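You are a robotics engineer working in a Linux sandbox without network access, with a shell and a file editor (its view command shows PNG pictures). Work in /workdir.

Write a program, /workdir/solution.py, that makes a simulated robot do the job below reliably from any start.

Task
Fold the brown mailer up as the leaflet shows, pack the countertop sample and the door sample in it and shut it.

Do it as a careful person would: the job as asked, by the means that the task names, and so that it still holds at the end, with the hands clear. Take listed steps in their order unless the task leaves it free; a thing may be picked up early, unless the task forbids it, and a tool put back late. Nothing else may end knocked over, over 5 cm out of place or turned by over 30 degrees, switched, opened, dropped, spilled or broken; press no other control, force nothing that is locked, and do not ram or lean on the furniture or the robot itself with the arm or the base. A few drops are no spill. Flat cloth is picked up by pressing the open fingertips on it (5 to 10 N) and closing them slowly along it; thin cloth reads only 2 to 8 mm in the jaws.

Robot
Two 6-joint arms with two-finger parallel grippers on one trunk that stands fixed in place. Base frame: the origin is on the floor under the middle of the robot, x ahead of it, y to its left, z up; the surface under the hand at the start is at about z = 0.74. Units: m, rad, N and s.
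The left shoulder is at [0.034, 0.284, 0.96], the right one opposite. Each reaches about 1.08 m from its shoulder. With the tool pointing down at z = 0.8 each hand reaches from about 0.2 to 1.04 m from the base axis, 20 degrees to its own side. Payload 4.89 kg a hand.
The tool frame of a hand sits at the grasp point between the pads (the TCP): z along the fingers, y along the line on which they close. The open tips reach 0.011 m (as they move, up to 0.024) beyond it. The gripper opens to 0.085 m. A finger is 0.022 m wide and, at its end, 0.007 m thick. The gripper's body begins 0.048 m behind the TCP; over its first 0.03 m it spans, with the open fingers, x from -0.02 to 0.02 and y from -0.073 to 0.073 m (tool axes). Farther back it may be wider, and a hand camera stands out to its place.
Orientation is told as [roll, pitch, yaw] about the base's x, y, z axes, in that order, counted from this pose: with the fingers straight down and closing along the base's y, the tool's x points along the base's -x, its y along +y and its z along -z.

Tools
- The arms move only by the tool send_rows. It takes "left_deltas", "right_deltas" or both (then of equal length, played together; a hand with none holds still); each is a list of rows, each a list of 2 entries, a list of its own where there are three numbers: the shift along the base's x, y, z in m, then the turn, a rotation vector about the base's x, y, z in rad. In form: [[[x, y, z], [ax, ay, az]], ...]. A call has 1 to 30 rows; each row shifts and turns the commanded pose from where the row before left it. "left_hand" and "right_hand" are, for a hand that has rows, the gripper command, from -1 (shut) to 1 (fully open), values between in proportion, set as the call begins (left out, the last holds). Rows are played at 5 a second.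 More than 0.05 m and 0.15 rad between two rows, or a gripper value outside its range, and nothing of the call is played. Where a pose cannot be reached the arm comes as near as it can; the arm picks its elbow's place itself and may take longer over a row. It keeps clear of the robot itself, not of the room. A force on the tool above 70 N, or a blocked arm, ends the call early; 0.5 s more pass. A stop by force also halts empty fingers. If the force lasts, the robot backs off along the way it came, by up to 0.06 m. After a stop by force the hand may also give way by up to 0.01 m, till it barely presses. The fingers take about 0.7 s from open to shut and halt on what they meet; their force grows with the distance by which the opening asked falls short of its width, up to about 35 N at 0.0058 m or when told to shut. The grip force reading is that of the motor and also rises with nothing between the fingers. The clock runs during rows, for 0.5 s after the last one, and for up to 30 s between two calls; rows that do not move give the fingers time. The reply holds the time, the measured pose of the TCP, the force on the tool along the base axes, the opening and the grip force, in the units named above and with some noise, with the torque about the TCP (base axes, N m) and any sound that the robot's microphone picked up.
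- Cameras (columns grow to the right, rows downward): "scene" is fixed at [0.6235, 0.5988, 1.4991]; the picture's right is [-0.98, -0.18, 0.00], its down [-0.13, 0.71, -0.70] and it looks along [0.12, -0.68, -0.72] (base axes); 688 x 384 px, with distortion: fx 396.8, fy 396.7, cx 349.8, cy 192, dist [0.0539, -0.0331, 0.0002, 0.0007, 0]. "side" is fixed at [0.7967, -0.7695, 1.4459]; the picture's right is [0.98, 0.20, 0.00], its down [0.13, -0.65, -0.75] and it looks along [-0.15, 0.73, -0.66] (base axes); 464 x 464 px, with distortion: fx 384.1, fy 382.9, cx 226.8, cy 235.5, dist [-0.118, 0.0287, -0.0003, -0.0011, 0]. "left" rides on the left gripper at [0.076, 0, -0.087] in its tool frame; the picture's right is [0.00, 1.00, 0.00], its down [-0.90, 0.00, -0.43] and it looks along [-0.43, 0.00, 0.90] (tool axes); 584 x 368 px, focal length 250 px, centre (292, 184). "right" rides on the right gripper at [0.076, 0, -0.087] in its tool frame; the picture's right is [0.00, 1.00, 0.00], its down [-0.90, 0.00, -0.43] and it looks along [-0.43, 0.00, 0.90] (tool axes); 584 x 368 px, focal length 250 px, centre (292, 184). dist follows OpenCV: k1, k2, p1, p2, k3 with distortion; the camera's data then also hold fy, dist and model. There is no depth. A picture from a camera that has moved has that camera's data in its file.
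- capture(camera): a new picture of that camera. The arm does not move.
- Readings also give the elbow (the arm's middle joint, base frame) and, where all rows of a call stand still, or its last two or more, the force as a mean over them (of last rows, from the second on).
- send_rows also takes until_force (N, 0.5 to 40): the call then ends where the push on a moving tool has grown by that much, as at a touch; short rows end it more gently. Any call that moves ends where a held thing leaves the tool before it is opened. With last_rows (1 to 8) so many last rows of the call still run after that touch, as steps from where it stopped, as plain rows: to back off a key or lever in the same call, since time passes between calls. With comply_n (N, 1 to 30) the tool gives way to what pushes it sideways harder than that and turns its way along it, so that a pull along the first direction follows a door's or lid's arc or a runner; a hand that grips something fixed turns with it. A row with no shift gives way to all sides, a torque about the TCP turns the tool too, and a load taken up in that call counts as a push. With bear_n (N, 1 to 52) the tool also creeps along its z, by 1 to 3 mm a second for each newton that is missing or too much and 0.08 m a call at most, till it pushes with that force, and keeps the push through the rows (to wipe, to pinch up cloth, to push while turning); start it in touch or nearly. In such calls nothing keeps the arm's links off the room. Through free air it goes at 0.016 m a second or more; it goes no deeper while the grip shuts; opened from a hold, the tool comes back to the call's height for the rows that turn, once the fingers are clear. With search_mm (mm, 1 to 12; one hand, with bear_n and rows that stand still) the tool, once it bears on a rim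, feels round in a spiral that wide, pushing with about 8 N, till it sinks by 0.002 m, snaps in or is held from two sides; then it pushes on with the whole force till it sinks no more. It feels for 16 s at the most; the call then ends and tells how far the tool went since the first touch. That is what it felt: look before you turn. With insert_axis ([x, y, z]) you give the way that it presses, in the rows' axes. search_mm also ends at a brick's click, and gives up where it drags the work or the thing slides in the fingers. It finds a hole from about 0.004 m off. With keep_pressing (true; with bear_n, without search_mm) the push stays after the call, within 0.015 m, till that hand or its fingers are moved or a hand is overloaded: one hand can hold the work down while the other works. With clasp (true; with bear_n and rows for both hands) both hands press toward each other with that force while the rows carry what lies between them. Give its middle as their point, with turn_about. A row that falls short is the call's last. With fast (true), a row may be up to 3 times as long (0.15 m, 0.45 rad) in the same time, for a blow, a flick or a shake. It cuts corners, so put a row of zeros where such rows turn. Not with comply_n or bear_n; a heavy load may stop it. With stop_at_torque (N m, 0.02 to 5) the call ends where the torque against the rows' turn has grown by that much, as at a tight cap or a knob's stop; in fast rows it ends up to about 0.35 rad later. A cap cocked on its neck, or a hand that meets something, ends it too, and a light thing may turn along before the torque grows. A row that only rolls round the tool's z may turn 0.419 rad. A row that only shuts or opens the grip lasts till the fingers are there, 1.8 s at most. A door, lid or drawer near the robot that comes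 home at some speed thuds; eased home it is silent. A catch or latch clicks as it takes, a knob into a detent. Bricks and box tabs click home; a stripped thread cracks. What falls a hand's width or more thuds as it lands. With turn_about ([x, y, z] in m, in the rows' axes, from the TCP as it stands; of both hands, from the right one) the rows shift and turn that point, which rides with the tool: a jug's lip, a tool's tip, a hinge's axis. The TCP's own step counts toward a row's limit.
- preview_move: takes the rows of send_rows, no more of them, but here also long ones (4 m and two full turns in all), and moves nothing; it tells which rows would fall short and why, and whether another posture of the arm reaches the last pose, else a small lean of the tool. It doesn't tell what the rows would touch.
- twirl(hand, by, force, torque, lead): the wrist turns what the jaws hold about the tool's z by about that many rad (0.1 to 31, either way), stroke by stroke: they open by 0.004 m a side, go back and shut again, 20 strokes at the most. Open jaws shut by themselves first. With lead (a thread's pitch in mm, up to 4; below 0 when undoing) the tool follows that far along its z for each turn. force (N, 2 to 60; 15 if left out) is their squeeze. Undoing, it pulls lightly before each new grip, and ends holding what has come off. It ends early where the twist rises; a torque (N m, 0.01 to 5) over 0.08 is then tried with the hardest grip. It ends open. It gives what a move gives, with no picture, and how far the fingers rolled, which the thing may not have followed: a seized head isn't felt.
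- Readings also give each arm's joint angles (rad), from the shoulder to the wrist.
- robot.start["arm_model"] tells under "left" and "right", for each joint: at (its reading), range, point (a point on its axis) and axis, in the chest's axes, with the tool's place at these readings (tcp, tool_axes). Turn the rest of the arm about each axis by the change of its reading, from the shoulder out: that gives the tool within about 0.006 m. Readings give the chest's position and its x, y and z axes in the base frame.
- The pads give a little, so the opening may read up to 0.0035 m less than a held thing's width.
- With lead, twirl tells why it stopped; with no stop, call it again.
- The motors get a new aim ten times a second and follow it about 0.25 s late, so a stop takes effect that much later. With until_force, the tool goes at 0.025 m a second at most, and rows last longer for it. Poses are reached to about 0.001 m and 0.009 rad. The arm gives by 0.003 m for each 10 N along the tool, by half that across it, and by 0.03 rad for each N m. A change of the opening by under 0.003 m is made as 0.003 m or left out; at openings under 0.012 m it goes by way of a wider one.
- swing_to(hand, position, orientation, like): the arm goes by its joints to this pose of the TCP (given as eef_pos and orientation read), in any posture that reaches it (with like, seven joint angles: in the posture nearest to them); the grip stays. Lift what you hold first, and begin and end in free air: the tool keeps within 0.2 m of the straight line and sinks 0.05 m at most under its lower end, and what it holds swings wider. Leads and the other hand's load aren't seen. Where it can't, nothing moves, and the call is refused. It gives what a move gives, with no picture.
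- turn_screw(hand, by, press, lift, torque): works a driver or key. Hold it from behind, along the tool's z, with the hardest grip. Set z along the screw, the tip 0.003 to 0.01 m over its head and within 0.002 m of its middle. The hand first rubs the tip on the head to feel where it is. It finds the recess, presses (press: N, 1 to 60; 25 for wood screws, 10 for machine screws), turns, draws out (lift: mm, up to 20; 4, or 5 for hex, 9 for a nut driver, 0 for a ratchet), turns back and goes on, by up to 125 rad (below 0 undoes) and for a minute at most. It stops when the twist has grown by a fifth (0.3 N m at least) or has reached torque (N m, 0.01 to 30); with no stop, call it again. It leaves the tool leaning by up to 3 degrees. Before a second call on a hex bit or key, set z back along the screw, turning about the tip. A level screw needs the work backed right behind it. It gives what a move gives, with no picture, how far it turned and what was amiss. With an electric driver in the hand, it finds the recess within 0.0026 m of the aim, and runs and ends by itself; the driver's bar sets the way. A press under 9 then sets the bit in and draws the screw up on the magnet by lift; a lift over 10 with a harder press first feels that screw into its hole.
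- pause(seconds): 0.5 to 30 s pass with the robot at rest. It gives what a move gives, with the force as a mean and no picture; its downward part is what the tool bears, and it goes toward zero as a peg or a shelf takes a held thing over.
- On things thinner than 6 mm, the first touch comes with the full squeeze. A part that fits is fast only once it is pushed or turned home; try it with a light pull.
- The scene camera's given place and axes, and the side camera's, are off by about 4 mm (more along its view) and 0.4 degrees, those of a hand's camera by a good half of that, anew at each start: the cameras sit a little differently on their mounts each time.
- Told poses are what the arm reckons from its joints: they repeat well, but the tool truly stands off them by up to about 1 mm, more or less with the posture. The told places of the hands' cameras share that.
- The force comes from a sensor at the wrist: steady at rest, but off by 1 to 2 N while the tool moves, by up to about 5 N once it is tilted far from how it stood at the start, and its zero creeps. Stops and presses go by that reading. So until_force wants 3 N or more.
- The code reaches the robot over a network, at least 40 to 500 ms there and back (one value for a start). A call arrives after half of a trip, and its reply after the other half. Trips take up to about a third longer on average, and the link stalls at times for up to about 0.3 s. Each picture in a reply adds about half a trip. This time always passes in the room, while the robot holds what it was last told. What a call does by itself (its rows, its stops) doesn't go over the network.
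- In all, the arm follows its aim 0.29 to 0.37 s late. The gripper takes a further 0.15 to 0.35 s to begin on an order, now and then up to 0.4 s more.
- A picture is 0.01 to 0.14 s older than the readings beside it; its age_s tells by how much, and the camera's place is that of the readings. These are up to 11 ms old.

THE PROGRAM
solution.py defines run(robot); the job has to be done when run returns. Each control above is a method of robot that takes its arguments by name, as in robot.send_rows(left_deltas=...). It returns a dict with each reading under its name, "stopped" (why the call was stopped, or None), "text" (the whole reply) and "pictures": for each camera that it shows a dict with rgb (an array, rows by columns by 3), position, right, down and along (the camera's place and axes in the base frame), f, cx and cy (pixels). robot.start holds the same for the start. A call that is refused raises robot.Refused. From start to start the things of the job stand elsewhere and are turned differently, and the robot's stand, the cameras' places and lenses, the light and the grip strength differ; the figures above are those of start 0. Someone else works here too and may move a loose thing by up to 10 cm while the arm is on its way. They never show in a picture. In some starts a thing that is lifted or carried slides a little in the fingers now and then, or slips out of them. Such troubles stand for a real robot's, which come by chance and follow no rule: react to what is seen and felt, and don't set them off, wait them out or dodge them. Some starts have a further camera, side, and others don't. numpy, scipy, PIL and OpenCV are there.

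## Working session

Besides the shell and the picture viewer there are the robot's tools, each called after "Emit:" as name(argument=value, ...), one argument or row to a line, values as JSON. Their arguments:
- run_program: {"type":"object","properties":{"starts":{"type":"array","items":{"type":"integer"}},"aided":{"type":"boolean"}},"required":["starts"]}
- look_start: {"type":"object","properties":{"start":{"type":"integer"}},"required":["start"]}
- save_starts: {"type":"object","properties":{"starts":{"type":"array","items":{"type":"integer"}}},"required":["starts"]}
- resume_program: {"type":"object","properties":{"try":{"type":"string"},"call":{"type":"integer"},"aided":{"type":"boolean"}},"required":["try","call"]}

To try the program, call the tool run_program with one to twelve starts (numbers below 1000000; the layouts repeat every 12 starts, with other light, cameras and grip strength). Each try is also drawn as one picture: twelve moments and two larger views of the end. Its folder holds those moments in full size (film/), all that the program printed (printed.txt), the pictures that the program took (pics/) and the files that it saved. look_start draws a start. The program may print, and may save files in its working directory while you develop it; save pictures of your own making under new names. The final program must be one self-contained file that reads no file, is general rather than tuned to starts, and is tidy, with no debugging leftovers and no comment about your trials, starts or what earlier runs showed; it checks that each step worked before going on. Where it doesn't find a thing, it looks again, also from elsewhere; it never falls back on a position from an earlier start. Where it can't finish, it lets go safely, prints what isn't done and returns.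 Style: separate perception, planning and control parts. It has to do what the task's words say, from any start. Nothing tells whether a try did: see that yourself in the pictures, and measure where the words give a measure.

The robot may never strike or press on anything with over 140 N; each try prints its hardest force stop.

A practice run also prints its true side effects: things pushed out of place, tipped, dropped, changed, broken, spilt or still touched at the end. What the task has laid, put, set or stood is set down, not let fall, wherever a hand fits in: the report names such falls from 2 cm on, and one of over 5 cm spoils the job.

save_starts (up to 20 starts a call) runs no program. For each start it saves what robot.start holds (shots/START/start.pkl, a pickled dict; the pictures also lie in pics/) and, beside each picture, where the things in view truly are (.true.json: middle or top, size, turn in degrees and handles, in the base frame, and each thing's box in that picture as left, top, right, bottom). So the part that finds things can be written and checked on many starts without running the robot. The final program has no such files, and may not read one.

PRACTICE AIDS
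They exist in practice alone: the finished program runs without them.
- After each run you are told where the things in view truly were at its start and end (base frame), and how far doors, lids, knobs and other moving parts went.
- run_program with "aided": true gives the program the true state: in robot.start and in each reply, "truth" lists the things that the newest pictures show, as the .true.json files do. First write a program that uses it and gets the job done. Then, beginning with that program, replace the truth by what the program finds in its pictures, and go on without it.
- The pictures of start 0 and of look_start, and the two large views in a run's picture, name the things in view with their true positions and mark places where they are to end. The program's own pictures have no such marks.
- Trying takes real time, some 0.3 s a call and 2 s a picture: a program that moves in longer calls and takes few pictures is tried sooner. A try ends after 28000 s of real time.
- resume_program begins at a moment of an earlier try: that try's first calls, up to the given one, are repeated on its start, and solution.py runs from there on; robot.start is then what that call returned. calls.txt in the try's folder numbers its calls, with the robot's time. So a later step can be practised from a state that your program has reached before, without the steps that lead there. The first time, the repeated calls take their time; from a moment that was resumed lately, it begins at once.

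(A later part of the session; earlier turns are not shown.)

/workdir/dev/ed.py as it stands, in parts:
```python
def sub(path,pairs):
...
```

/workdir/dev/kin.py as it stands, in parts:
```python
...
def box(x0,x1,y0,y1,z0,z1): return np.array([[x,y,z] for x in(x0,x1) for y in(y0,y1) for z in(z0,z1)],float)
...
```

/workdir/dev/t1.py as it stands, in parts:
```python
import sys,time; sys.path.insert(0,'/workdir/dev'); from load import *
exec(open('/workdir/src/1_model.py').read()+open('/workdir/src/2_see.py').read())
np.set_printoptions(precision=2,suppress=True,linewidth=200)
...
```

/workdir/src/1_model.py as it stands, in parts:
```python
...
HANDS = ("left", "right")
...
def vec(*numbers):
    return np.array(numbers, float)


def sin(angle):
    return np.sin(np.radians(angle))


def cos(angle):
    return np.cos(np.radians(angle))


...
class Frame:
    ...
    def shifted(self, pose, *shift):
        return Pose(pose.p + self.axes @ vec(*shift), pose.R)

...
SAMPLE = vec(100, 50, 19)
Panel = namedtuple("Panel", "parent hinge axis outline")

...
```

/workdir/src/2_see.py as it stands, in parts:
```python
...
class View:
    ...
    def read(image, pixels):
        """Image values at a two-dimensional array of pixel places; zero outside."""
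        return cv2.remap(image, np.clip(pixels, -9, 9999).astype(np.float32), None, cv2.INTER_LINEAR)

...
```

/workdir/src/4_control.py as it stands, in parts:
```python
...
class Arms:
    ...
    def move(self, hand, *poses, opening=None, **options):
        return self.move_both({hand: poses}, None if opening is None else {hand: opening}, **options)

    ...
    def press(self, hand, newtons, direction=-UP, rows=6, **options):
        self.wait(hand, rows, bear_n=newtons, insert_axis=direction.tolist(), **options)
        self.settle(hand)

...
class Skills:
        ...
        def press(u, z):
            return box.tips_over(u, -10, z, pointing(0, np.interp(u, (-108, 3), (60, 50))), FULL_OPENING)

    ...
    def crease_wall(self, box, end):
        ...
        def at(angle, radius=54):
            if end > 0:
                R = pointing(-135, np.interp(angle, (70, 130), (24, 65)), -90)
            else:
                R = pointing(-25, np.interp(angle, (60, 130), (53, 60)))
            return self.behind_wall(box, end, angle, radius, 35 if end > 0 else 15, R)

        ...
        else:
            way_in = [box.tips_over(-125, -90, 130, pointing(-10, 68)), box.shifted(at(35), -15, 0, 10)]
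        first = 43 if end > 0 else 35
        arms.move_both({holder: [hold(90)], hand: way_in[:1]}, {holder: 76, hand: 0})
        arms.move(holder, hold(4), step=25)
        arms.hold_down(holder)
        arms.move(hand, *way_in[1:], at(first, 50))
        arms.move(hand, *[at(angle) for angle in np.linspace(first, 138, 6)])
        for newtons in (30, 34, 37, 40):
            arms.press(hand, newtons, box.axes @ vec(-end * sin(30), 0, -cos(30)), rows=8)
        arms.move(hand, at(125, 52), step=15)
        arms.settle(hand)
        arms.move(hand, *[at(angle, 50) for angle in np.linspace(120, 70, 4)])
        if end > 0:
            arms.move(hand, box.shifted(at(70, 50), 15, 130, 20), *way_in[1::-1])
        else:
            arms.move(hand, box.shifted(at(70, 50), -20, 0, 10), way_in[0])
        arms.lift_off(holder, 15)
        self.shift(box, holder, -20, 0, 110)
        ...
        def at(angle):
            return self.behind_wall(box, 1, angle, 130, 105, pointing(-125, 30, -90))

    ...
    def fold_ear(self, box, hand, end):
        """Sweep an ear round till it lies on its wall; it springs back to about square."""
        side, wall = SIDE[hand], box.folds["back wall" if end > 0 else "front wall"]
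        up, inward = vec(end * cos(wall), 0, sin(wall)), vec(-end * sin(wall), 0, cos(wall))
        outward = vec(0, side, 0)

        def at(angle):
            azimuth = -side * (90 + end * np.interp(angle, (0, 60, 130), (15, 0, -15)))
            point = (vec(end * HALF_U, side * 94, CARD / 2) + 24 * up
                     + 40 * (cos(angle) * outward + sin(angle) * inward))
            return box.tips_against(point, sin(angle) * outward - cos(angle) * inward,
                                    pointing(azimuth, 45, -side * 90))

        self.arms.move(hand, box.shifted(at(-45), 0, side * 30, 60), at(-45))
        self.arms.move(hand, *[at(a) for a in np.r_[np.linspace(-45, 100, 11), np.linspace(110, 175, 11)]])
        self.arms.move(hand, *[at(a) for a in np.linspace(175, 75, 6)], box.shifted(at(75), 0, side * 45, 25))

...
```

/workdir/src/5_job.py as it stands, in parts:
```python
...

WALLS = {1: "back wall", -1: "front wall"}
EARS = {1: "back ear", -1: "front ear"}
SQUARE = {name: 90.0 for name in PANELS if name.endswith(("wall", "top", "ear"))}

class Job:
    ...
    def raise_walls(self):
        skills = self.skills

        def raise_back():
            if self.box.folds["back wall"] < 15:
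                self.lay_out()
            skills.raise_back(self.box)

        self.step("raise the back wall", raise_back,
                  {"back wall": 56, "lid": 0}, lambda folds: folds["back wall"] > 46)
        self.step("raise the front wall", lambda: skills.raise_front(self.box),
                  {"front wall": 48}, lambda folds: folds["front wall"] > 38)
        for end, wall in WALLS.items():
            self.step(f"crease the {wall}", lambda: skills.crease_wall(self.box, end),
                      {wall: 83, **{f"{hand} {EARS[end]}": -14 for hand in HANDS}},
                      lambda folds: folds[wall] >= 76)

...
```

```bash
cd /workdir; cat > /tmp/e.py <<'E'
exec(open('/workdir/dev/ed.py').read())
sub('/workdir/src/4_control.py',[
('''        for newtons in (30, 34, 37, 40):
            arms.press(hand, newtons, box.axes @ vec(-end * sin(30), 0, -cos(30)), rows=8)
''','''        inward = vec(-end * sin(30), 0, -cos(30))
        for newtons in (30, 34):
            arms.press(hand, newtons, box.axes @ inward, rows=8)
        if end > 0:
            # The lid's weight pulls the back wall outward, so it is bent a little further.
            arms.move(hand, *[box.shifted(arms.aim[hand], *inward * 3.5)] * 3)
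'''),
('''        self.arms.move(hand, box.shifted(at(-45), 0, side * 30, 60), at(-45))
        self.arms.move(hand, *[at(a) for a in np.r_[np.linspace(-45, 100, 11), np.linspace(110, 175, 11)]])
''','''        first = min(-45, box.folds[f"{hand} {EARS[end]}"] - 27)
        self.arms.move(hand, box.shifted(at(first), 0, side * 30, 60), at(first))
        self.arms.move(hand, *[at(a) for a in np.r_[np.linspace(first, 100, 11), np.linspace(110, 175, 11)]])
'''),
('box.folds["back wall" if end > 0 else "front wall"]','box.folds[WALLS[end]]'),
])
sub('/workdir/src/5_job.py',[('''WALLS = {1: "back wall", -1: "front wall"}
EARS = {1: "back ear", -1: "front ear"}
''',''),
('''{wall: 83, **{f"{hand} {EARS[end]}": -14 for hand in HANDS}}''','''{wall: 86, **{f"{hand} {EARS[end]}": -20 for hand in HANDS}}''')])
sub('/workdir/src/1_model.py',[('''Panel = namedtuple(''','''WALLS = {1: "back wall", -1: "front wall"}
EARS = {1: "back ear", -1: "front ear"}
Panel = namedtuple(''')])
E
python3 /tmp/e.py; sed -i 's/: -20 for hand in HANDS/: -30 for hand in HANDS/' src/5_job.py; for s in 3 1; do python3 dev/dry.py 036_start$s -v | grep -E "fold_ear|crease_wall" | cut -c1-190; done; sed -i 's/: -30 for hand in HANDS/: -20 for hand in HANDS/' src/5_job.py; ./mk; grep -B3 -A12 "raise the front wall: st" runs/048_start62/log.txt | cut -c1-170;  grep -B8 -A12 "finger came down" runs/048_start66/log.txt | cut -c1-170
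```

```text
crease_wall       28s arms  176 grip-grip   own  118 body  197 table    7 ik 0.000 dq 0.22 el 127  r:Riw=1#54
crease_wall       23s arms   77 grip-grip   own   61 body   46 table   35 ik 0.000 dq 0.17 el 133  l:Liw=1#68
fold_ear          19s arms   35 grip-grip   own   98 body   85 table   35 ik 0.000 dq 0.20 el 149  r:Fw=5#88 r:Bw=4#85 r:lid=4#85 r:Rlidwg=0#85
fold_ear          19s arms   37 grip-grip   own   99 body   73 table   25 ik 0.000 dq 0.18 el 148  l:Bw=3#98 l:Llidwg=0#97
crease_wall       28s arms  176 grip-grip   own  117 body  177 table    7 ik 0.000 dq 0.21 el 123  r:Riw=1#75
crease_wall       23s arms   71 w2-w2       own   60 body   62 table   35 ik 0.000 dq 0.15 el 123  l:Liw=1#89
fold_ear          19s arms   35 grip-grip   own  101 body  131 table   35 ik 0.000 dq 0.16 el 130  r:Fw=5#109 r:Bw=4#106 r:lid=4#106 r:Rlidwg=0#106
fold_ear          19s arms   37 grip-grip   own   96 body  111 table   25 ik 0.000 dq 0.17 el 144  l:Bw=3#119 l:Llidwg=0#118
95 167s raise_front: l [24 47 12] F[0 2 34] o87 |
96 169s raise_front: r [-140 -62 -2] F[-2 -3 2] o0 |
97 170s raise_front: r [-135 -63 5] F[-1 -2 3] o0 | Fw=5 brown@[548 50 741 -88 0] STOP stopped in row 3 (left hand): the force on the tool passed i
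!! raise the front wall: stopped in row 3 (left hand): the force on the tool passed its limit at 70 N (the readings are from after the stop); the commanded pose is now th
98 172s attempt: l [25 48 37] F[0 0 0] o80 |
99 174s attempt: r [-148 -57 25] F[-1 -3 2] o0 |
100 176s attempt: l [25 48 97] F[0 0 0] o80 |
101 177s attempt: r [-178 -43 75] F[-1 -3 2] o0 |
102 179s attempt: l [25 48 205] F[0 0 0] o80 |
103 180s attempt: r [-178 -43 205] F[-1 -2 2] o0 |
104 183s look: l [-66 123 254] F[1 1 0] o85 r [-64 -125 255] F[-3 -1 1] o85 |
   LOOK 0.3s [548.2  49.9] 2.1 Fw=6 Bw=51
   err [ 0.2 -0.1] 0.1 
107 187s raise_front: l [23 47 43] F[0 1 0] o80 r [-167 -56 67] F[-1 -3 2] o0 |
108 188s raise_front: l [24 46 17] F[0 0 0] o80 |
109 191s raise_front: l [24 46 13] F[-6 1 34] o86 |
15 26s survey_once: l [721 240 309] F[0 0 0] o85 r [720 -180 309] F[0 0 0] o85 | teal@[819 410 773 -96 0]
   box [717.1  45.9 739.6] -13.65320538473395 edge [572.   45.9 739.6] 0.0 {'left': np.float64(0.25), 'right': np.float64(-0.25)} {'door sample': (array([ 924.3, -246.3])
== 1 lay the blank at the table's edge from call 17
18 31s stand_aside: l [-214 215 290] F[0 0 0] o85 | teal@[732 410 773 -84 0]
19 34s pick: r [246 -221 137] F[1 0 1] o85 |
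21 35s take: r [266 -233 100] F[0 0 0] o85 |
22 37s grip_sample: r [267 -233 55] F[0 0 0] o63 | door@[973 -260 749 138 0]
23 40s grip_sample: r [267 -232 37] F[-1 0 2] o64 | STOP stopped in row 6 (right hand): the force on the tool changed
!! lay the blank out: a finger came down on something
24 41s attempt: r [262 -231 60] F[0 0 0] o63 |
25 42s attempt: r [250 -224 119] F[0 0 0] o63 |
26 43s attempt: l [-214 215 290] F[-1 0 1] o85 |
27 45s attempt: r [250 -224 205] F[1 0 0] o63 |
28 47s look: l [-90 90 254] F[-2 -1 1] o85 r [-33 -151 255] F[1 0 0] o85 |
   LOOK 0.1s [716.7  45.4] -13.7 
   err [ 0.8 -0.5] 0.3 
31 50s find_sample: l [-144 222 315] F[0 0 0] o85 r [-26 -263 314] F[0 0 0] o85 | teal@[819 410 773 -96 0]
34 53s stand_aside: l [-215 216 290] F[0 0 0] o85 | teal@[732 410 773 -84 0]
35 56s pick: r [32 -292 137] F[1 0 1] o85 |
37 58s take: r [46 -311 99] F[0 0 1] o85 |
38 59s grip_sample: r [47 -310 56] F[0 1 1] o63 |
```

```bash
cd /workdir; sed -n '/== 2/,/^111 /p' runs/048_start62/log.txt | cut -c1-230; grep -h "raise_front" runs/048_start6[13]/log.txt | cut -c1-170; grep -l "passed i" runs/0[34]*/log.txt; grep -h "passed i" runs/03[7-9]*/log.txt runs/04[01]*/log.txt | cut -c1-200
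```

```text
== 2 raise the front and back wall from call 75
76 127s raise_back: l [269 133 52] F[2 1 0] o0 r [-113 -11 23] F[-2 -2 2] o85 |
77 130s raise_back: r [-114 -11 -13] F[-1 -3 2] o85 | brown@[543 51 749 -90 18]
78 131s raise_back: l [263 75 51] F[2 2 0] o0 |
79 134s raise_back: r [-114 -11 30] F[-1 -2 2] o85 | brown@[543 51 747 -90 14]
80 136s raise_back: r [-4 -11 45] F[-2 -3 2] o85 |
81 138s raise_back: r [-3 -10 22] F[-1 -4 8] o85 | Bw=4 lid=3 brown@[543 51 745 -90 9]
82 140s raise_back: r [-3 -10 18] F[-1 -9 36] o86 | Bw=13 lid=9 brown@[543 51 741 -90 0]
83 141s raise_back: r [-3 -11 18] F[0 -5 35] o86 |
84 146s raise_back: l [-48 75 189] F[3 1 1] o0 | Bw=118 flap=2
85 149s raise_back: l [217 74 148] F[2 1 0] o0 | Bw=52 lid=1
86 151s raise_back: l [217 205 188] F[2 1 0] o0 |
87 153s raise_back: r [-4 -12 53] F[-2 -4 2] o85 |
88 156s look: l [-65 125 255] F[1 1 0] o85 r [-66 -124 255] F[-2 -1 1] o85 |
   LOOK 0.4s [542.6  50.3] -0.3 Bw=53
   err [-0.4  0.3] -0.3 
91 159s raise_front: l [24 47 43] F[0 0 0] o80 r [-167 -56 66] F[-1 -3 2] o0 |
92 161s raise_front: l [24 47 18] F[0 1 0] o80 |
93 164s raise_front: l [24 46 12] F[-9 3 34] o86 |
94 166s raise_front: l [24 47 12] F[-1 2 34] o87 |
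95 167s raise_front: l [24 47 12] F[0 2 34] o87 |
96 169s raise_front: r [-140 -62 -2] F[-2 -3 2] o0 |
97 170s raise_front: r [-135 -63 5] F[-1 -2 3] o0 | Fw=5 brown@[548 50 741 -88 0] STOP stopped in row 3 (left hand): the force on the tool passed i
!! raise the front wall: stopped in row 3 (left hand): the force on the tool passed its limit at 70 N (the readings are from after the stop); the commanded pose is now the measured one
98 172s attempt: l [25 48 37] F[0 0 0] o80 |
99 174s attempt: r [-148 -57 25] F[-1 -3 2] o0 |
100 176s attempt: l [25 48 97] F[0 0 0] o80 |
101 177s attempt: r [-178 -43 75] F[-1 -3 2] o0 |
102 179s attempt: l [25 48 205] F[0 0 0] o80 |
103 180s attempt: r [-178 -43 205] F[-1 -2 2] o0 |
104 183s look: l [-66 123 254] F[1 1 0] o85 r [-64 -125 255] F[-3 -1 1] o85 |
   LOOK 0.3s [548.2  49.9] 2.1 Fw=6 Bw=51
   err [ 0.2 -0.1] 0.1 
107 187s raise_front: l [23 47 43] F[0 1 0] o80 r [-167 -56 67] F[-1 -3 2] o0 |
108 188s raise_front: l [24 46 17] F[0 0 0] o80 |
109 191s raise_front: l [24 46 13] F[-6 1 34] o86 |
110 193s raise_front: l [24 47 12] F[-3 1 35] o87 |
111 194s raise_front: l [24 47 13] F[0 1 35] o87 |
102 183s raise_front: l [23 47 43] F[0 0 1] o80 r [-168 -57 66] F[2 -1 1] o0 |
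103 184s raise_front: l [23 48 18] F[0 0 1] o80 |
104 186s raise_front: l [24 47 14] F[-10 1 36] o83 |
105 188s raise_front: l [24 47 15] F[-1 1 33] o83 |
106 189s raise_front: r [-141 -63 -2] F[2 -1 1] o0 |
107 192s raise_front: r [-73 -63 71] F[-1 -1 -1] o0 | Fw=95 brown@[595 153 741 -88 0]
108 193s raise_front: r [-122 -64 35] F[2 -1 1] o0 | Fw=46
109 194s raise_front: r [-138 -84 104] F[2 -1 1] o0 |
110 196s raise_front: l [21 47 23] F[0 0 0] o84 | Bw=53 brown@[593 150 741 -88 0] STOP stopped in row 4 (left hand): the held thing left the tool;
111 197s raise_front: l [24 49 39] F[0 0 0] o80 |
112 198s raise_front: l [9 88 119] F[-1 0 0] o80 |
73 116s raise_front: l [24 47 44] F[0 0 0] o80 r [-167 -57 65] F[-1 -2 0] o0 |
74 117s raise_front: l [23 47 18] F[1 0 0] o80 |
75 120s raise_front: l [24 47 14] F[-9 1 35] o85 |
76 121s raise_front: l [24 47 14] F[-2 1 35] o85 |
77 122s raise_front: l [24 47 14] F[0 2 35] o85 |
78 124s raise_front: r [-140 -62 -2] F[-2 -2 0] o0 |
79 126s raise_front: r [-72 -63 70] F[-5 -2 -1] o0 | Fw=96 brown@[546 -14 741 -88 0]
80 128s raise_front: r [-121 -62 35] F[-1 -2 0] o0 | Fw=46
81 130s raise_front: r [-136 -82 104] F[-2 -1 0] o0 |
82 131s raise_front: l [20 48 21] F[0 -1 0] o78 | brown@[544 -14 742 -88 0] STOP stopped in row 4 (left hand): the held thing left the tool;
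83 133s raise_front: l [25 47 39] F[0 -1 1] o80 |
84 134s raise_front: l [10 87 118] F[-1 0 0] o81 |
runs/033_start5/log.txt
runs/038_start1/log.txt
runs/041_start49/log.txt
runs/048_start60/log.txt
runs/048_start61/log.txt
runs/048_start62/log.txt
runs/048_start63/log.txt
runs/048_start66/log.txt
runs/048_start68/log.txt
runs/048_start69/log.txt
runs/048_start71/log.txt
!! lay the blank out: the arm was stopped: stopped in row 15 (left hand): the force on the tool passed its limit at 70 N (the readings are from after the stop); the commanded pose is now the measured 
56 94s slide_blank: l [166 112 24] F[0 0 0] o0 r [-105 -125 24] F[-1 2 2] o0 | brown@[625 243 742 -38 0] STOP stopped in row 8 (left hand): the force on the tool passed i
!! lay the blank out: stopped in row 8 (left hand): the force on the tool passed its limit at 70 N (the readings are from after the stop); the commanded pose is now the measured one
```

```bash
cd /workdir && ls && wc -l src/*.py && cat mk
```

```text
dev
lg
mk
pics
runs
shots
solution.py
src
start0
v
   231 src/1_model.py
   528 src/2_see.py
   314 src/3_plan.py
   572 src/4_control.py
   427 src/5_job.py
  2072 total
#!/usr/bin/env python3
"""mk final | mk [truth] [last=K] [from=TRY:STAGE] [extra=dev/file.py]"""
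import sys,glob,pickle,zlib,base64
src=''.join(open(f).read() for f in sorted(glob.glob('/workdir/src/*.py')))
a=dict((x.split('=')+[''])[:2] for x in sys.argv[1:])
if 'final' not in a:
    state,first='',0
    if 'from' in a:
        t,k=a['from'].split(':'); f=open(glob.glob('/workdir/runs/'+t+'*')[0]+'/state.pkl','rb')
        while True:
            d=pickle.load(f)
            if d['stage']==int(k): break
        first=d['call']; state=base64.b64encode(zlib.compress(pickle.dumps(d))).decode(); print('resume at call',first)
    src+='\n\nUSE_TRUTH=%s; LAST_STAGE=%s; FIRST_CALL=%d; STATE=%r\n'%('truth' in a,a.get('last',99),first,state)+open('/workdir/dev/aid.py').read()
    if 'extra' in a: src+=open('/workdir/'+a['extra']).read()
compile(src,'solution.py','exec'); open('/workdir/solution.py','w').write(src)
```

```bash
cd /workdir && cat src/1_model.py src/3_plan.py
```

```text
"""Fold the brown mailer, pack the two samples in it and shut it.

Lengths are in mm, angles in degrees, forces in N.  The mailer's own frame has its origin
under the middle of the base panel, u toward the lid, v to the left and z up.

Parts: shapes (geometry, mailer, gripper), perception, planning, control, the job.
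"""
import copy
import itertools
from collections import namedtuple
from contextlib import suppress

import cv2
import numpy as np
from scipy import ndimage
from scipy.spatial.distance import cdist
from scipy.spatial.transform import Rotation


class Trouble(Exception):
    """A step that did not go as it should."""


# ======================================================================================
# Shapes
# ======================================================================================

HANDS = ("left", "right")
SIDE = {"left": 1, "right": -1}
OTHER = {"left": "right", "right": "left"}
Pose = namedtuple("Pose", "p R")


def vec(*numbers):
    return np.array(numbers, float)


def sin(angle):
    return np.sin(np.radians(angle))


def cos(angle):
    return np.cos(np.radians(angle))


def heading(direction):
    return float(np.degrees(np.arctan2(direction[1], direction[0])))


def wrap(angle, period=360):
    return (angle + period / 2) % period - period / 2


def unit(a):
    return a / np.linalg.norm(a, axis=-1, keepdims=True)


def rot(axis, angle):
    """Rotation matrix about a unit axis."""
    x, y, z = axis
    cross = np.array([[0, -z, y], [z, 0, -x], [-y, x, 0]], float)
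    return np.eye(3) + sin(angle) * cross + (1 - cos(angle)) * cross @ cross


def rx(angle):
    return rot((1, 0, 0), angle)


def ry(angle):
    return rot((0, 1, 0), angle)


def rz(angle):
    return rot((0, 0, 1), angle)


def turn_between(start, end):
    """Rotation vector (rad) from one orientation to another."""
    return Rotation.from_matrix(end @ start.T).as_rotvec()


DOWN = np.diag([-1.0, 1.0, -1.0])
UP = vec(0, 0, 1)
FINGER_WIDTH, FINGER_THICKNESS, FULL_OPENING = 22.0, 7.0, 85.0


def pointing(azimuth, dip, roll=0):
    """Tool orientation whose fingers point along an azimuth, dipped below the level."""
    return rz(azimuth) @ ry(dip - 90) @ DOWN @ rz(roll)


def tip_length(opening):
    """How far the fingertips reach beyond the TCP; they swing on an arc."""
    return np.sqrt(57.5 ** 2 - (opening / 2 - 5.5) ** 2) - 33


def tip_bulge(R, normal, opening):
    """How far the outermost fingertip corner stands from the tips' middle along a normal."""
    return (FINGER_WIDTH / 2 * abs(normal @ R[:, 0])
            + (opening / 2 + FINGER_THICKNESS) * abs(normal @ R[:, 1]))


def block(x, y, z):
    return np.array(list(itertools.product(x, y, z)), float)


def gripper_parts(opening):
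    """Corners of the fingers, their links and the palm, in tool axes."""
    y, tip = opening / 2, tip_length(opening)
    finger = np.vstack([block((-11, 11), (y, y + 7), (tip,)),
                        block((-11, 11), (y, y + 13), (tip - 12, tip - 38))])
    knuckle = block((-14, 14), (y + 1, y + 31), (tip - 39, tip - 57))
    link = np.vstack([block((-19, 19), (y + 2, y + 14), (tip - 44,)), block((-19, 19), (7, 20), (-80,))])
    half = [finger, knuckle, link]
    return half + [part * (1, -1, 1) for part in half] + [block((-15, 15), (-25, 25), (-80, -50))]


def backed_off(pose, distance):
    return Pose(pose.p - pose.R[:, 2] * distance, pose.R)


def raised(pose, height):
    return Pose(pose.p + UP * height, pose.R)


class Frame:
    """An upright frame on the table; it turns local fingertip places into tool poses."""

    def __init__(self, origin, yaw):
        self.origin, self.yaw = vec(*origin), float(yaw)
        self.axes = rz(yaw)

    def world(self, points):
        return np.asarray(points, float) @ self.axes.T + self.origin

    def local(self, points):
        return (np.asarray(points, float) - self.origin) @ self.axes

    def shifted(self, pose, *shift):
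        return Pose(pose.p + self.axes @ vec(*shift), pose.R)

    def tips_at(self, point, R, opening=0):
        """The middle between the fingertips at a point."""
        R = self.axes @ R
        return Pose(self.world(point) - R[:, 2] * tip_length(opening), R)

    def tips_over(self, u, v, z, R, opening=0):
        """The lowest fingertip corner at height z."""
        return self.tips_at((u, v, z + tip_bulge(R, UP, opening)), R, opening)

    def tips_against(self, point, normal, R):
        """Shut fingertips touching the card at a point; the normal faces the fingers."""
        return self.tips_at(point + normal * (CARD / 2 + tip_bulge(R, normal, 0)), R)


def apart(one, other):
    """Distance between two frames."""
    return np.linalg.norm(one.origin - other.origin)


CARD = 2.8
HALF_U, HALF_V, WALL, LID, FLAP = 61.5, 98.0, 65.5, 118.0, 58.5
SAMPLE = vec(100, 50, 19)
WALLS = {1: "back wall", -1: "front wall"}
EARS = {1: "back ear", -1: "front ear"}
Panel = namedtuple("Panel", "parent hinge axis outline")


def mailer_panels():
    """The flat blank: each panel with its parent, its crease and its outline."""
    def strip(u0, u1, v0, v1):
        return [(u0, v0), (u1, v0), (u1, v1), (u0, v1)]

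    flap_side = [(245, 82), (285, 82), (298, 76.5), (303.8, 63)]
    ear = [(63.5, 94), (124.2, 94), (122.3, 125), (109, 152), (67, 152), (63.5, 148)]
    wing = [(129.5, 86.5), (239, 86.5), (219.7, 142.4), (180, 142.4), (160, 131), (146.5, 119.5),
            (137.7, 109.4), (131.7, 99.6)]
    panels = {
        "base": (None, (0, 0), (0, 1), strip(-HALF_U, HALF_U, -HALF_V, HALF_V)),
        "front wall": ("base", (-HALF_U, 0), (0, 1), strip(-126, -HALF_U, -94, 94)),
        "back wall": ("base", (HALF_U, 0), (0, -1), strip(HALF_U, 127, -94, 94)),
        "lid": ("back wall", (127, 0), (0, -1), strip(127, 245, -86.5, 86.5)),
        "tuck flap": ("lid", (245, 0), (0, -1),
                      [(u, -v) for u, v in flap_side] + flap_side[::-1]),
    }
    for hand, side in SIDE.items():
        for name, parent, crease, outline in (
                ("back ear", "back wall", 94, ear),
                ("front ear", "front wall", 94, [(-u, v) for u, v in ear]),
                ("wing", "lid", 86.5, wing),
                ("outer wall", "base", HALF_V, strip(-62.5, 62.5, HALF_V, 162.5)),
                ("wall top", hand + " outer wall", 162.5, strip(-58.5, 58.5, 162.5, 170)),
                ("inner wall", hand + " wall top", 170,
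                 [(-58.5, 170), (58.5, 170), (56.5, 233), (-56.5, 233)])):
            panels[f"{hand} {name}"] = (parent, (0, side * crease), (side, 0),
                                        [(u, side * v) for u, v in outline])
    return {name: Panel(parent, vec(*hinge, CARD / 2), vec(*axis, 0), np.array(outline, float))
            for name, (parent, hinge, axis, outline) in panels.items()}


PANELS = mailer_panels()
BLANK_CORNERS = np.vstack([np.c_[p.outline, np.zeros(len(p.outline))] for p in PANELS.values()])


def panels_beyond(name):
    """The panels that hang on a panel, directly or through others."""
    children = [child for child, panel in PANELS.items() if panel.parent == name]
    return children + [farther for child in children for farther in panels_beyond(child)]


class Mailer(Frame):
    """The mailer's place and the angle of each crease (0 is flat)."""

    def __init__(self, origin, yaw, folds=None):
        super().__init__(origin, yaw)
        self.folds = {**{name: 0.0 for name in PANELS}, **(folds or {})}

    def folded(self, folds):
        return Mailer(self.origin, self.yaw, {**self.folds, **folds})

    def placements(self):
        """For each panel the rotation and shift that take its flat points into the room."""
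        placed = {None: (self.axes, self.origin)}
        for name, panel in PANELS.items():
            R, t = placed[panel.parent]
            fold = rot(panel.axis, self.folds[name])
            placed[name] = (R @ fold, t + R @ (panel.hinge - fold @ panel.hinge))
        del placed[None]
        return placed


# ======================================================================================
# Planning
# ======================================================================================

def path_rows(starts, paths, step, turn):
    """Cut {hand: [poses]} into short rows; the hands reach their n-th poses together."""
    rows, here = [], dict(starts)
    for k in range(max(len(path) for path in paths.values())):
        goals = {hand: path[min(k, len(path) - 1)] for hand, path in paths.items()}
        legs = {hand: (goal.p - here[hand].p, turn_between(here[hand].R, goal.R))
                for hand, goal in goals.items()}
        count = max(max(np.linalg.norm(shift) / step, np.degrees(np.linalg.norm(spin)) / turn, 1)
                    for shift, spin in legs.values())
        count = int(np.ceil(count - 1e-6))
        for share in np.arange(1, count + 1) / count:
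            rows.append({hand: Pose(here[hand].p + shift * share,
                                    Rotation.from_rotvec(spin * share).as_matrix() @ here[hand].R)
                         for hand, (shift, spin) in legs.items()})
        here = goals
    return rows


def view_pose(frame, hand, target=(30, 0, 40), distance=370, lean=30, pitch=10):
    """Pose from which the hand's camera shows a target in the part clear of the fingers."""
    R = frame.axes @ rx(-SIDE[hand] * lean) @ ry(-pitch) @ DOWN
    sight = R @ vec(-sin(20), 0, cos(20))
    return Pose(frame.world(target) - sight * distance - R @ vec(76, 0, -87), R)


def search_poses(edge, box):
    """Poses of both hands from which to look over the table on either side of the mailer."""
    frame = Frame(edge.world((0, edge.local(box.origin)[1], 0)), edge.yaw)
    return [{hand: frame.tips_at((u, side * v, 290), ry(-pitch) @ DOWN) for hand, side in SIDE.items()}
            for u, v, pitch in ((60, 250, 8), (170, 230, 0), (-20, 330, 15), (120, 150, 10))]


class ArmModel:
    """Kinematics of one arm, to tell beforehand what it reaches and what room it takes."""

    def __init__(self, start, hand):
        model = start["arm_model"][hand]
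        chest, axes = vec(*start["chest position"]) * 1000, np.array(start["chest axes"]).T
        self.moving = [k for k, axis in enumerate(model["axis"]) if np.any(axis)]
        self.rest = np.degrees(model["at"])[self.moving]
        self.limits = np.degrees(model["range"])[self.moving].T + vec(8, -8)[:, None]
        self.points = np.array(model["point"])[self.moving] * 1000 @ axes.T + chest
        self.axes = unit(np.array(model["axis"])[self.moving] @ axes.T)
        self.tool = Pose(axes @ model["tcp"] * 1000 + chest, axes @ np.array(model["tool_axes"]).T)

    def forward(self, joints):
        R, t, points, axes = np.eye(3), np.zeros(3), [], []
        for point, axis, angle in zip(self.points, self.axes, joints - self.rest):
            points.append(R @ point + t)
            axes.append(R @ axis)
            turn = rot(axis, angle)
            R, t = R @ turn, t + R @ (point - turn @ point)
        return Pose(R @ self.tool.p + t, R @ self.tool.R), np.array(points), np.array(axes)

    def solve(self, pose, joints):
        """Joint angles near the given ones for a pose; None if there are none."""
        for _ in range(12):
            tool, points, axes = self.forward(joints)
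            error = np.r_[(pose.p - tool.p) / 500, turn_between(tool.R, pose.R)]
            if np.linalg.norm(error) < 2e-3:
                return joints
            slopes = np.c_[np.cross(axes, tool.p - points) / 500, axes]
            change = np.degrees(np.linalg.solve(slopes @ slopes.T + 1e-4 * np.eye(6), slopes @ error))
            joints = np.clip(joints + change * min(1, 25 / np.abs(change).max()), *self.limits)
        return None

    def spheres(self, joints):
        """Centres and radii of spheres that enclose the arm from the elbow to the fingers."""
        tool, points, _ = self.forward(joints)
        wrist, palm = backed_off(tool, 242).p, backed_off(tool, 65).p
        chain = [(points[2], points[3], 58), (points[3], points[4], 48), (points[4], wrist, 48),
                 (wrist, palm, 46), (palm - tool.R[:, 1] * 35, palm + tool.R[:, 1] * 35, 38),
                 (palm, tool.p, 25), (palm, tool.p + tool.R @ vec(82, 0, -100), 26)]
        return np.vstack([np.c_[np.linspace(a, b, 6), np.full(6, radius)] for a, b, radius in chain])


class Reach:
    """Tries tool paths on the models of both arms."""

    def __init__(self, start):
        self.arms = {hand: ArmModel(start, hand) for hand in HANDS}

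    def poses_made(self, joints, paths):
        """How many of the paths' poses the arms get to while staying apart."""
        joints = {hand: joints[hand][arm.moving] for hand, arm in self.arms.items()}
        here = {hand: self.arms[hand].forward(joints[hand])[0] for hand in paths}
        count = max(len(path) for path in paths.values())
        for k in range(count):
            goals = {hand: [path[min(k, len(path) - 1)]] for hand, path in paths.items()}
            for here in path_rows(here, goals, 90, 30):
                joints.update({hand: self.arms[hand].solve(pose, joints[hand]) for hand, pose in here.items()})
                if any(angles is None for angles in joints.values()):
                    return k
                if len(paths) == 2 and self.gap(joints) < 15:
                    return k
        return count

    def gap(self, joints):
        left, right = (self.arms[hand].spheres(joints[hand]) for hand in HANDS)
        return (np.linalg.norm(left[:, None, :3] - right[:, :3], axis=2) - left[:, 3:] - right[:, 3]).min()

    def allows(self, joints, paths):
        return self.poses_made(joints, paths) == max(len(path) for path in paths.values())


# ---- Where the work is done -----------------------------------------------------------

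OVERHANG_U = 23
BLANK_MIDDLE = vec(61, 0, 0)


def free_span(table, blank):
    """How far the free strip along the table's edge goes to the right and to the left."""
    cells = table.frame.local(table_grid(table.frame))
    u, v = cells[..., 0], cells[..., 1]
    taken = ndimage.binary_opening(~table.free & (u > 15) & (u < 380), np.ones((4, 4)))
    middle = table.frame.local(blank.origin)[1]
    return (v[taken & (v < middle)].max(initial=middle - 800),
            v[taken & (v > middle)].min(initial=middle + 800))


def work_place(table, blank):
    """The blank's place for folding: lid away from the robot, front over the table's edge.

    The overhang lets a finger get under the front wall and under the side flaps.
    """
    right, left = free_span(table, blank)
    low, high = right + 360, left - 400
    ahead = table.frame.local((table.frame.origin[0], 30, 0))[1]
    v = np.clip(ahead, low, high) if low < high else (low + high) / 2
    return Mailer(table.frame.world((OVERHANG_U, v, 0)), table.frame.yaw)


def edge_u(table, box, v):
    """Where the table's edge crosses the mailer's line at v."""
    return -table.frame.local(box.world((0, v, 0)))[0] / cos(box.yaw - table.frame.yaw)


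def blank_route(table, blank, goal):
    """Places from the blank's to the goal that keep it on the free part of the table."""
    right, left = free_span(table, goal)
    turn = wrap(goal.yaw - blank.yaw)
    first, last = (table.frame.local(place.world(BLANK_MIDDLE)) for place in (blank, goal))
    now = table.frame.local(blank.world(BLANK_CORNERS))
    low = min(right + 25, now[:, 1].min())
    far, high = max(420, now[:, 0].max()), max(left - 25, now[:, 1].max())
    count = int(max(abs(turn) / 5, np.linalg.norm(last - first) / 25)) + 1
    route = []
    for share in np.arange(1, count + 1) / count:
        yaw = blank.yaw + turn * share
        corners = (BLANK_CORNERS - BLANK_MIDDLE) @ rz(yaw - table.frame.yaw).T
        middle = first + (last - first) * min(1, share * max(1, abs(turn) / 60))
        middle[0] = min(middle[0], far - corners[:, 0].max())
        if share < 1:
            middle[1] = np.clip(middle[1], low - corners[:, 1].min(), high - corners[:, 1].max())
        route.append(Mailer(table.frame.world(middle) - rz(yaw) @ BLANK_MIDDLE, yaw))
    return route


# Inner corners of the blank's outline: a fingertip's place in each, and the way out of it.
FRONT_NOOK, BACK_NOOK, WING_NOOK = ((-74.5, 160), (-6, 6)), ((74.5, 160), (6, 6)), ((136, 130), (2, 12))
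CAGES = ((FRONT_NOOK, BACK_NOOK), (BACK_NOOK, FRONT_NOOK), (FRONT_NOOK, WING_NOOK),
         (WING_NOOK, FRONT_NOOK), (WING_NOOK, WING_NOOK))
Stroke = namedtuple("Stroke", "above down along away end")


def off_place(goal, box):
    """The mailer's offset from a goal: along u, along v and its turn."""
    return vec(*goal.local(box.origin)[:2], wrap(box.yaw - goal.yaw))


def plan_slide(reach, joints, table, blank, goal):
    """The next stroke toward the goal.

    A cage has some play, so it stops a little short; the rest is a straight push from one side.
    """
    offset = off_place(goal, blank)
    if (np.abs(offset) < (45, 20, 7)).all():
        route = [Mailer(goal.world((0, offset[1], 0)), goal.yaw)]
        pairs = [(BACK_NOOK if offset[0] > 0 else FRONT_NOOK,) * 2]
    else:
        route, pairs = blank_route(table, blank, Mailer(goal.world((10, 0, 0)), goal.yaw)), CAGES
    return plan_stroke(reach, joints, table, blank, route, pairs)


def poses_clear_of_edge(table, path):
    """How many poses come before a fingertip that has left the table would run into its edge."""
    u = table.frame.local([pose.p for pose in path])[:, 0]
    farthest = np.minimum.accumulate(u)
    meets = (farthest < -4) & (u > -18) & (u > farthest + 2)
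    return int(meets.argmax()) if meets.any() else len(path)


def plan_stroke(reach, joints, table, blank, route, pairs):
    """Two fingertips in nooks take the blank along; choose the pair that gets it farthest."""
    best, best_count = None, 0
    for pair, flip in itertools.product(pairs, (1, -1)):
        nooks = {hand: np.array(nook) * (1, SIDE[hand] * flip) for hand, nook in zip(HANDS, pair)}
        across = blank.axes[:2, :2] @ (nooks["left"][0] - nooks["right"][0])
        if abs(wrap(heading(across) - 90)) > 75:
            continue
        R = rz(wrap(blank.yaw, 180) - blank.yaw) @ DOWN

        def tips(place, hand, out=0, lift=0):
            u, v = nooks[hand][0] + nooks[hand][1] * out
            return place.tips_at((u, v, table.touch[hand] - 1.5 + lift), R)

        paths = {hand: [tips(blank, hand, 1, 60)] + [tips(place, hand) for place in [blank] + route]
                 for hand in HANDS}
        count = min(reach.poses_made(joints, paths) - 2,
                    *[poses_clear_of_edge(table, path[1:]) - 1 for path in paths.values()])
        if count > best_count:
            end, best_count = route[count - 1], count
            best = Stroke({hand: paths[hand][:1] for hand in HANDS},
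                          {hand: [tips(blank, hand, 1, 2)] for hand in HANDS},
                          {hand: paths[hand][1:count + 2] for hand in HANDS},
                          {hand: [tips(end, hand, 0.5), tips(end, hand, 0.5, 60)] for hand in HANDS}, end)
        if best_count == len(route):
            break
    return best


# ---- Samples --------------------------------------------------------------------------

# A grasp: the hand, its pose, the sample's pose in the tool's frame and, once it is
# gripped, the pattern that the hand's camera sees on it.
Grasp = namedtuple("Grasp", "hand pose held pattern", defaults=[None])
GRASP_OPENING, HOVER = 63, 110
GRIPPER_POINTS = np.vstack([part.mean(0) + (part - part.mean(0)) * share
                            for part in gripper_parts(GRASP_OPENING) + [
                                block((-55, -20, 20, 60, 100), (-17, 17), (-122, -85)),
                                block((-30, 30), (-30, 30), (-100, -140, -180))]
                            for share in (1, 0.6)])


def keep_out(table, route):
    """Cells that the blank sweeps or that the hands need for folding it."""
    goal = route[-1]
    room = [goal.world([(-130, -v, 0), (u, -v, 0), (u, v, 0), (-130, v, 0)]) for u, v in ((320, 190), (70, 240))]
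    return footprint(table.frame, [shape for place in route for shape in outlines_of(place)] + room, 8)


def samples_on(table, cells, samples):
    return [name for name, sample in samples.items()
            if (footprint(table.frame, [outline_of(sample)]) & cells).any()]


def room_at(table, pose, box, others):
    """Least distance from the gripper at a pose to the mailer, other samples and other things."""
    points = GRIPPER_POINTS @ pose.R.T + pose.p
    gaps = [MAILER_PLATES.gaps(list(box.placements().values()), points[points[:, 2] > box.origin[2] + 12])]
    gaps += [SAMPLE_PLATES["countertop sample"].gaps([(other.axes, other.origin)], points) for other in others]
    cells = np.round((table.frame.local(points) - table.frame.local(table_grid(table.frame)[0, 0])) / CELL)
    apart = ndimage.map_coordinates(table.room, cells[:, :2].T, order=0, mode="nearest")
    return min(min(gap.min() for gap in gaps), apart.min() + 20)


def grasp_pose(sample, lean, tilt=0):
    """Fingers across the sample's middle, the wrist leaning toward the camera's side."""
    R = rx(tilt) @ ry(-lean) @ DOWN
    low = sample.tips_over(0, 0, 3.5, R, 50 if tilt else 0)
    return sample.shifted(low, 8 * sin(lean), 0, 0)


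def plan_grasp(reach, joints, table, box, sample, others):
    """The reachable grasp with enough room that is the plainest; None if there is none."""
    options = []
    for half_turn, lean, tilt in itertools.product((0, 180), (13, 22, 30), (0, 7, -7)):
        faced = Frame(sample.origin, wrap(sample.yaw + half_turn))
        if abs(faced.yaw) < 125:
            pose, square = grasp_pose(faced, lean, tilt), grasp_pose(faced, lean)
            held = Pose((faced.origin - square.p) @ square.R, square.R.T @ faced.axes)
            room = min(room_at(table, place, box, others) for place in (pose, raised(pose, 50)))
            cost = abs(faced.yaw) / 10 + lean / 3 + 2 * abs(tilt) + 4 * max(0, 10 - room)
            options.append((cost, room, pose, held))
    nearer = "left" if sample.origin[1] > box.origin[1] + 10 else "right"
    for hand in (nearer, OTHER[nearer]):
        for _, room, pose, held in sorted(options, key=lambda option: option[0]):
            if room > 1 and reach.allows(joints, {hand: [backed_off(pose, HOVER), pose, raised(pose, 80)]}):
                return Grasp(hand, pose, held)
    return None


def lying_place(held, tool):
    """The place of a level sample that a tool at this pose holds."""
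    return Frame(tool.p + tool.R @ held.p, heading(tool.R @ held.R[:, 0]))


def carrying(held, place):
    """The tool's pose that puts a held sample at a place."""
    R = place.axes @ held.R.T
    return Pose(place.origin - R @ held.p, R)


def parking_places(table, avoid, sample, others):
    """Free places for a sample, with room for the fingers, the nearest first."""
    blocked = (ndimage.binary_dilation(avoid, iterations=3) | (table.room < 25)
               | (table.frame.local(table_grid(table.frame))[..., 0] < 30))
    if others:
        blocked |= footprint(table.frame, [outline_of(other) for other in others], 30)
    grid, places = table_grid(table.frame), []
    for turn in (0, 90, -45, 45):
        shape = stamp((31, 31), [SAMPLE_OUTLINE @ rz(turn)[:2, :2].T], -15 * CELL)
        fits = cv2.dilate(blocked.astype(np.uint8), shape.astype(np.uint8)) == 0
        for spot, room in zip(grid[::5, ::5][fits[::5, ::5]], table.room[::5, ::5][fits[::5, ::5]]):
            cost = np.linalg.norm(spot - sample.origin) + 2 * max(0, 100 - room) + max(0, spot[0] - 780)
            places.append((cost + abs(turn) / 3, Frame(spot, table.frame.yaw + turn)))
    return [place for _, place in sorted(places, key=lambda option: option[0])]
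```

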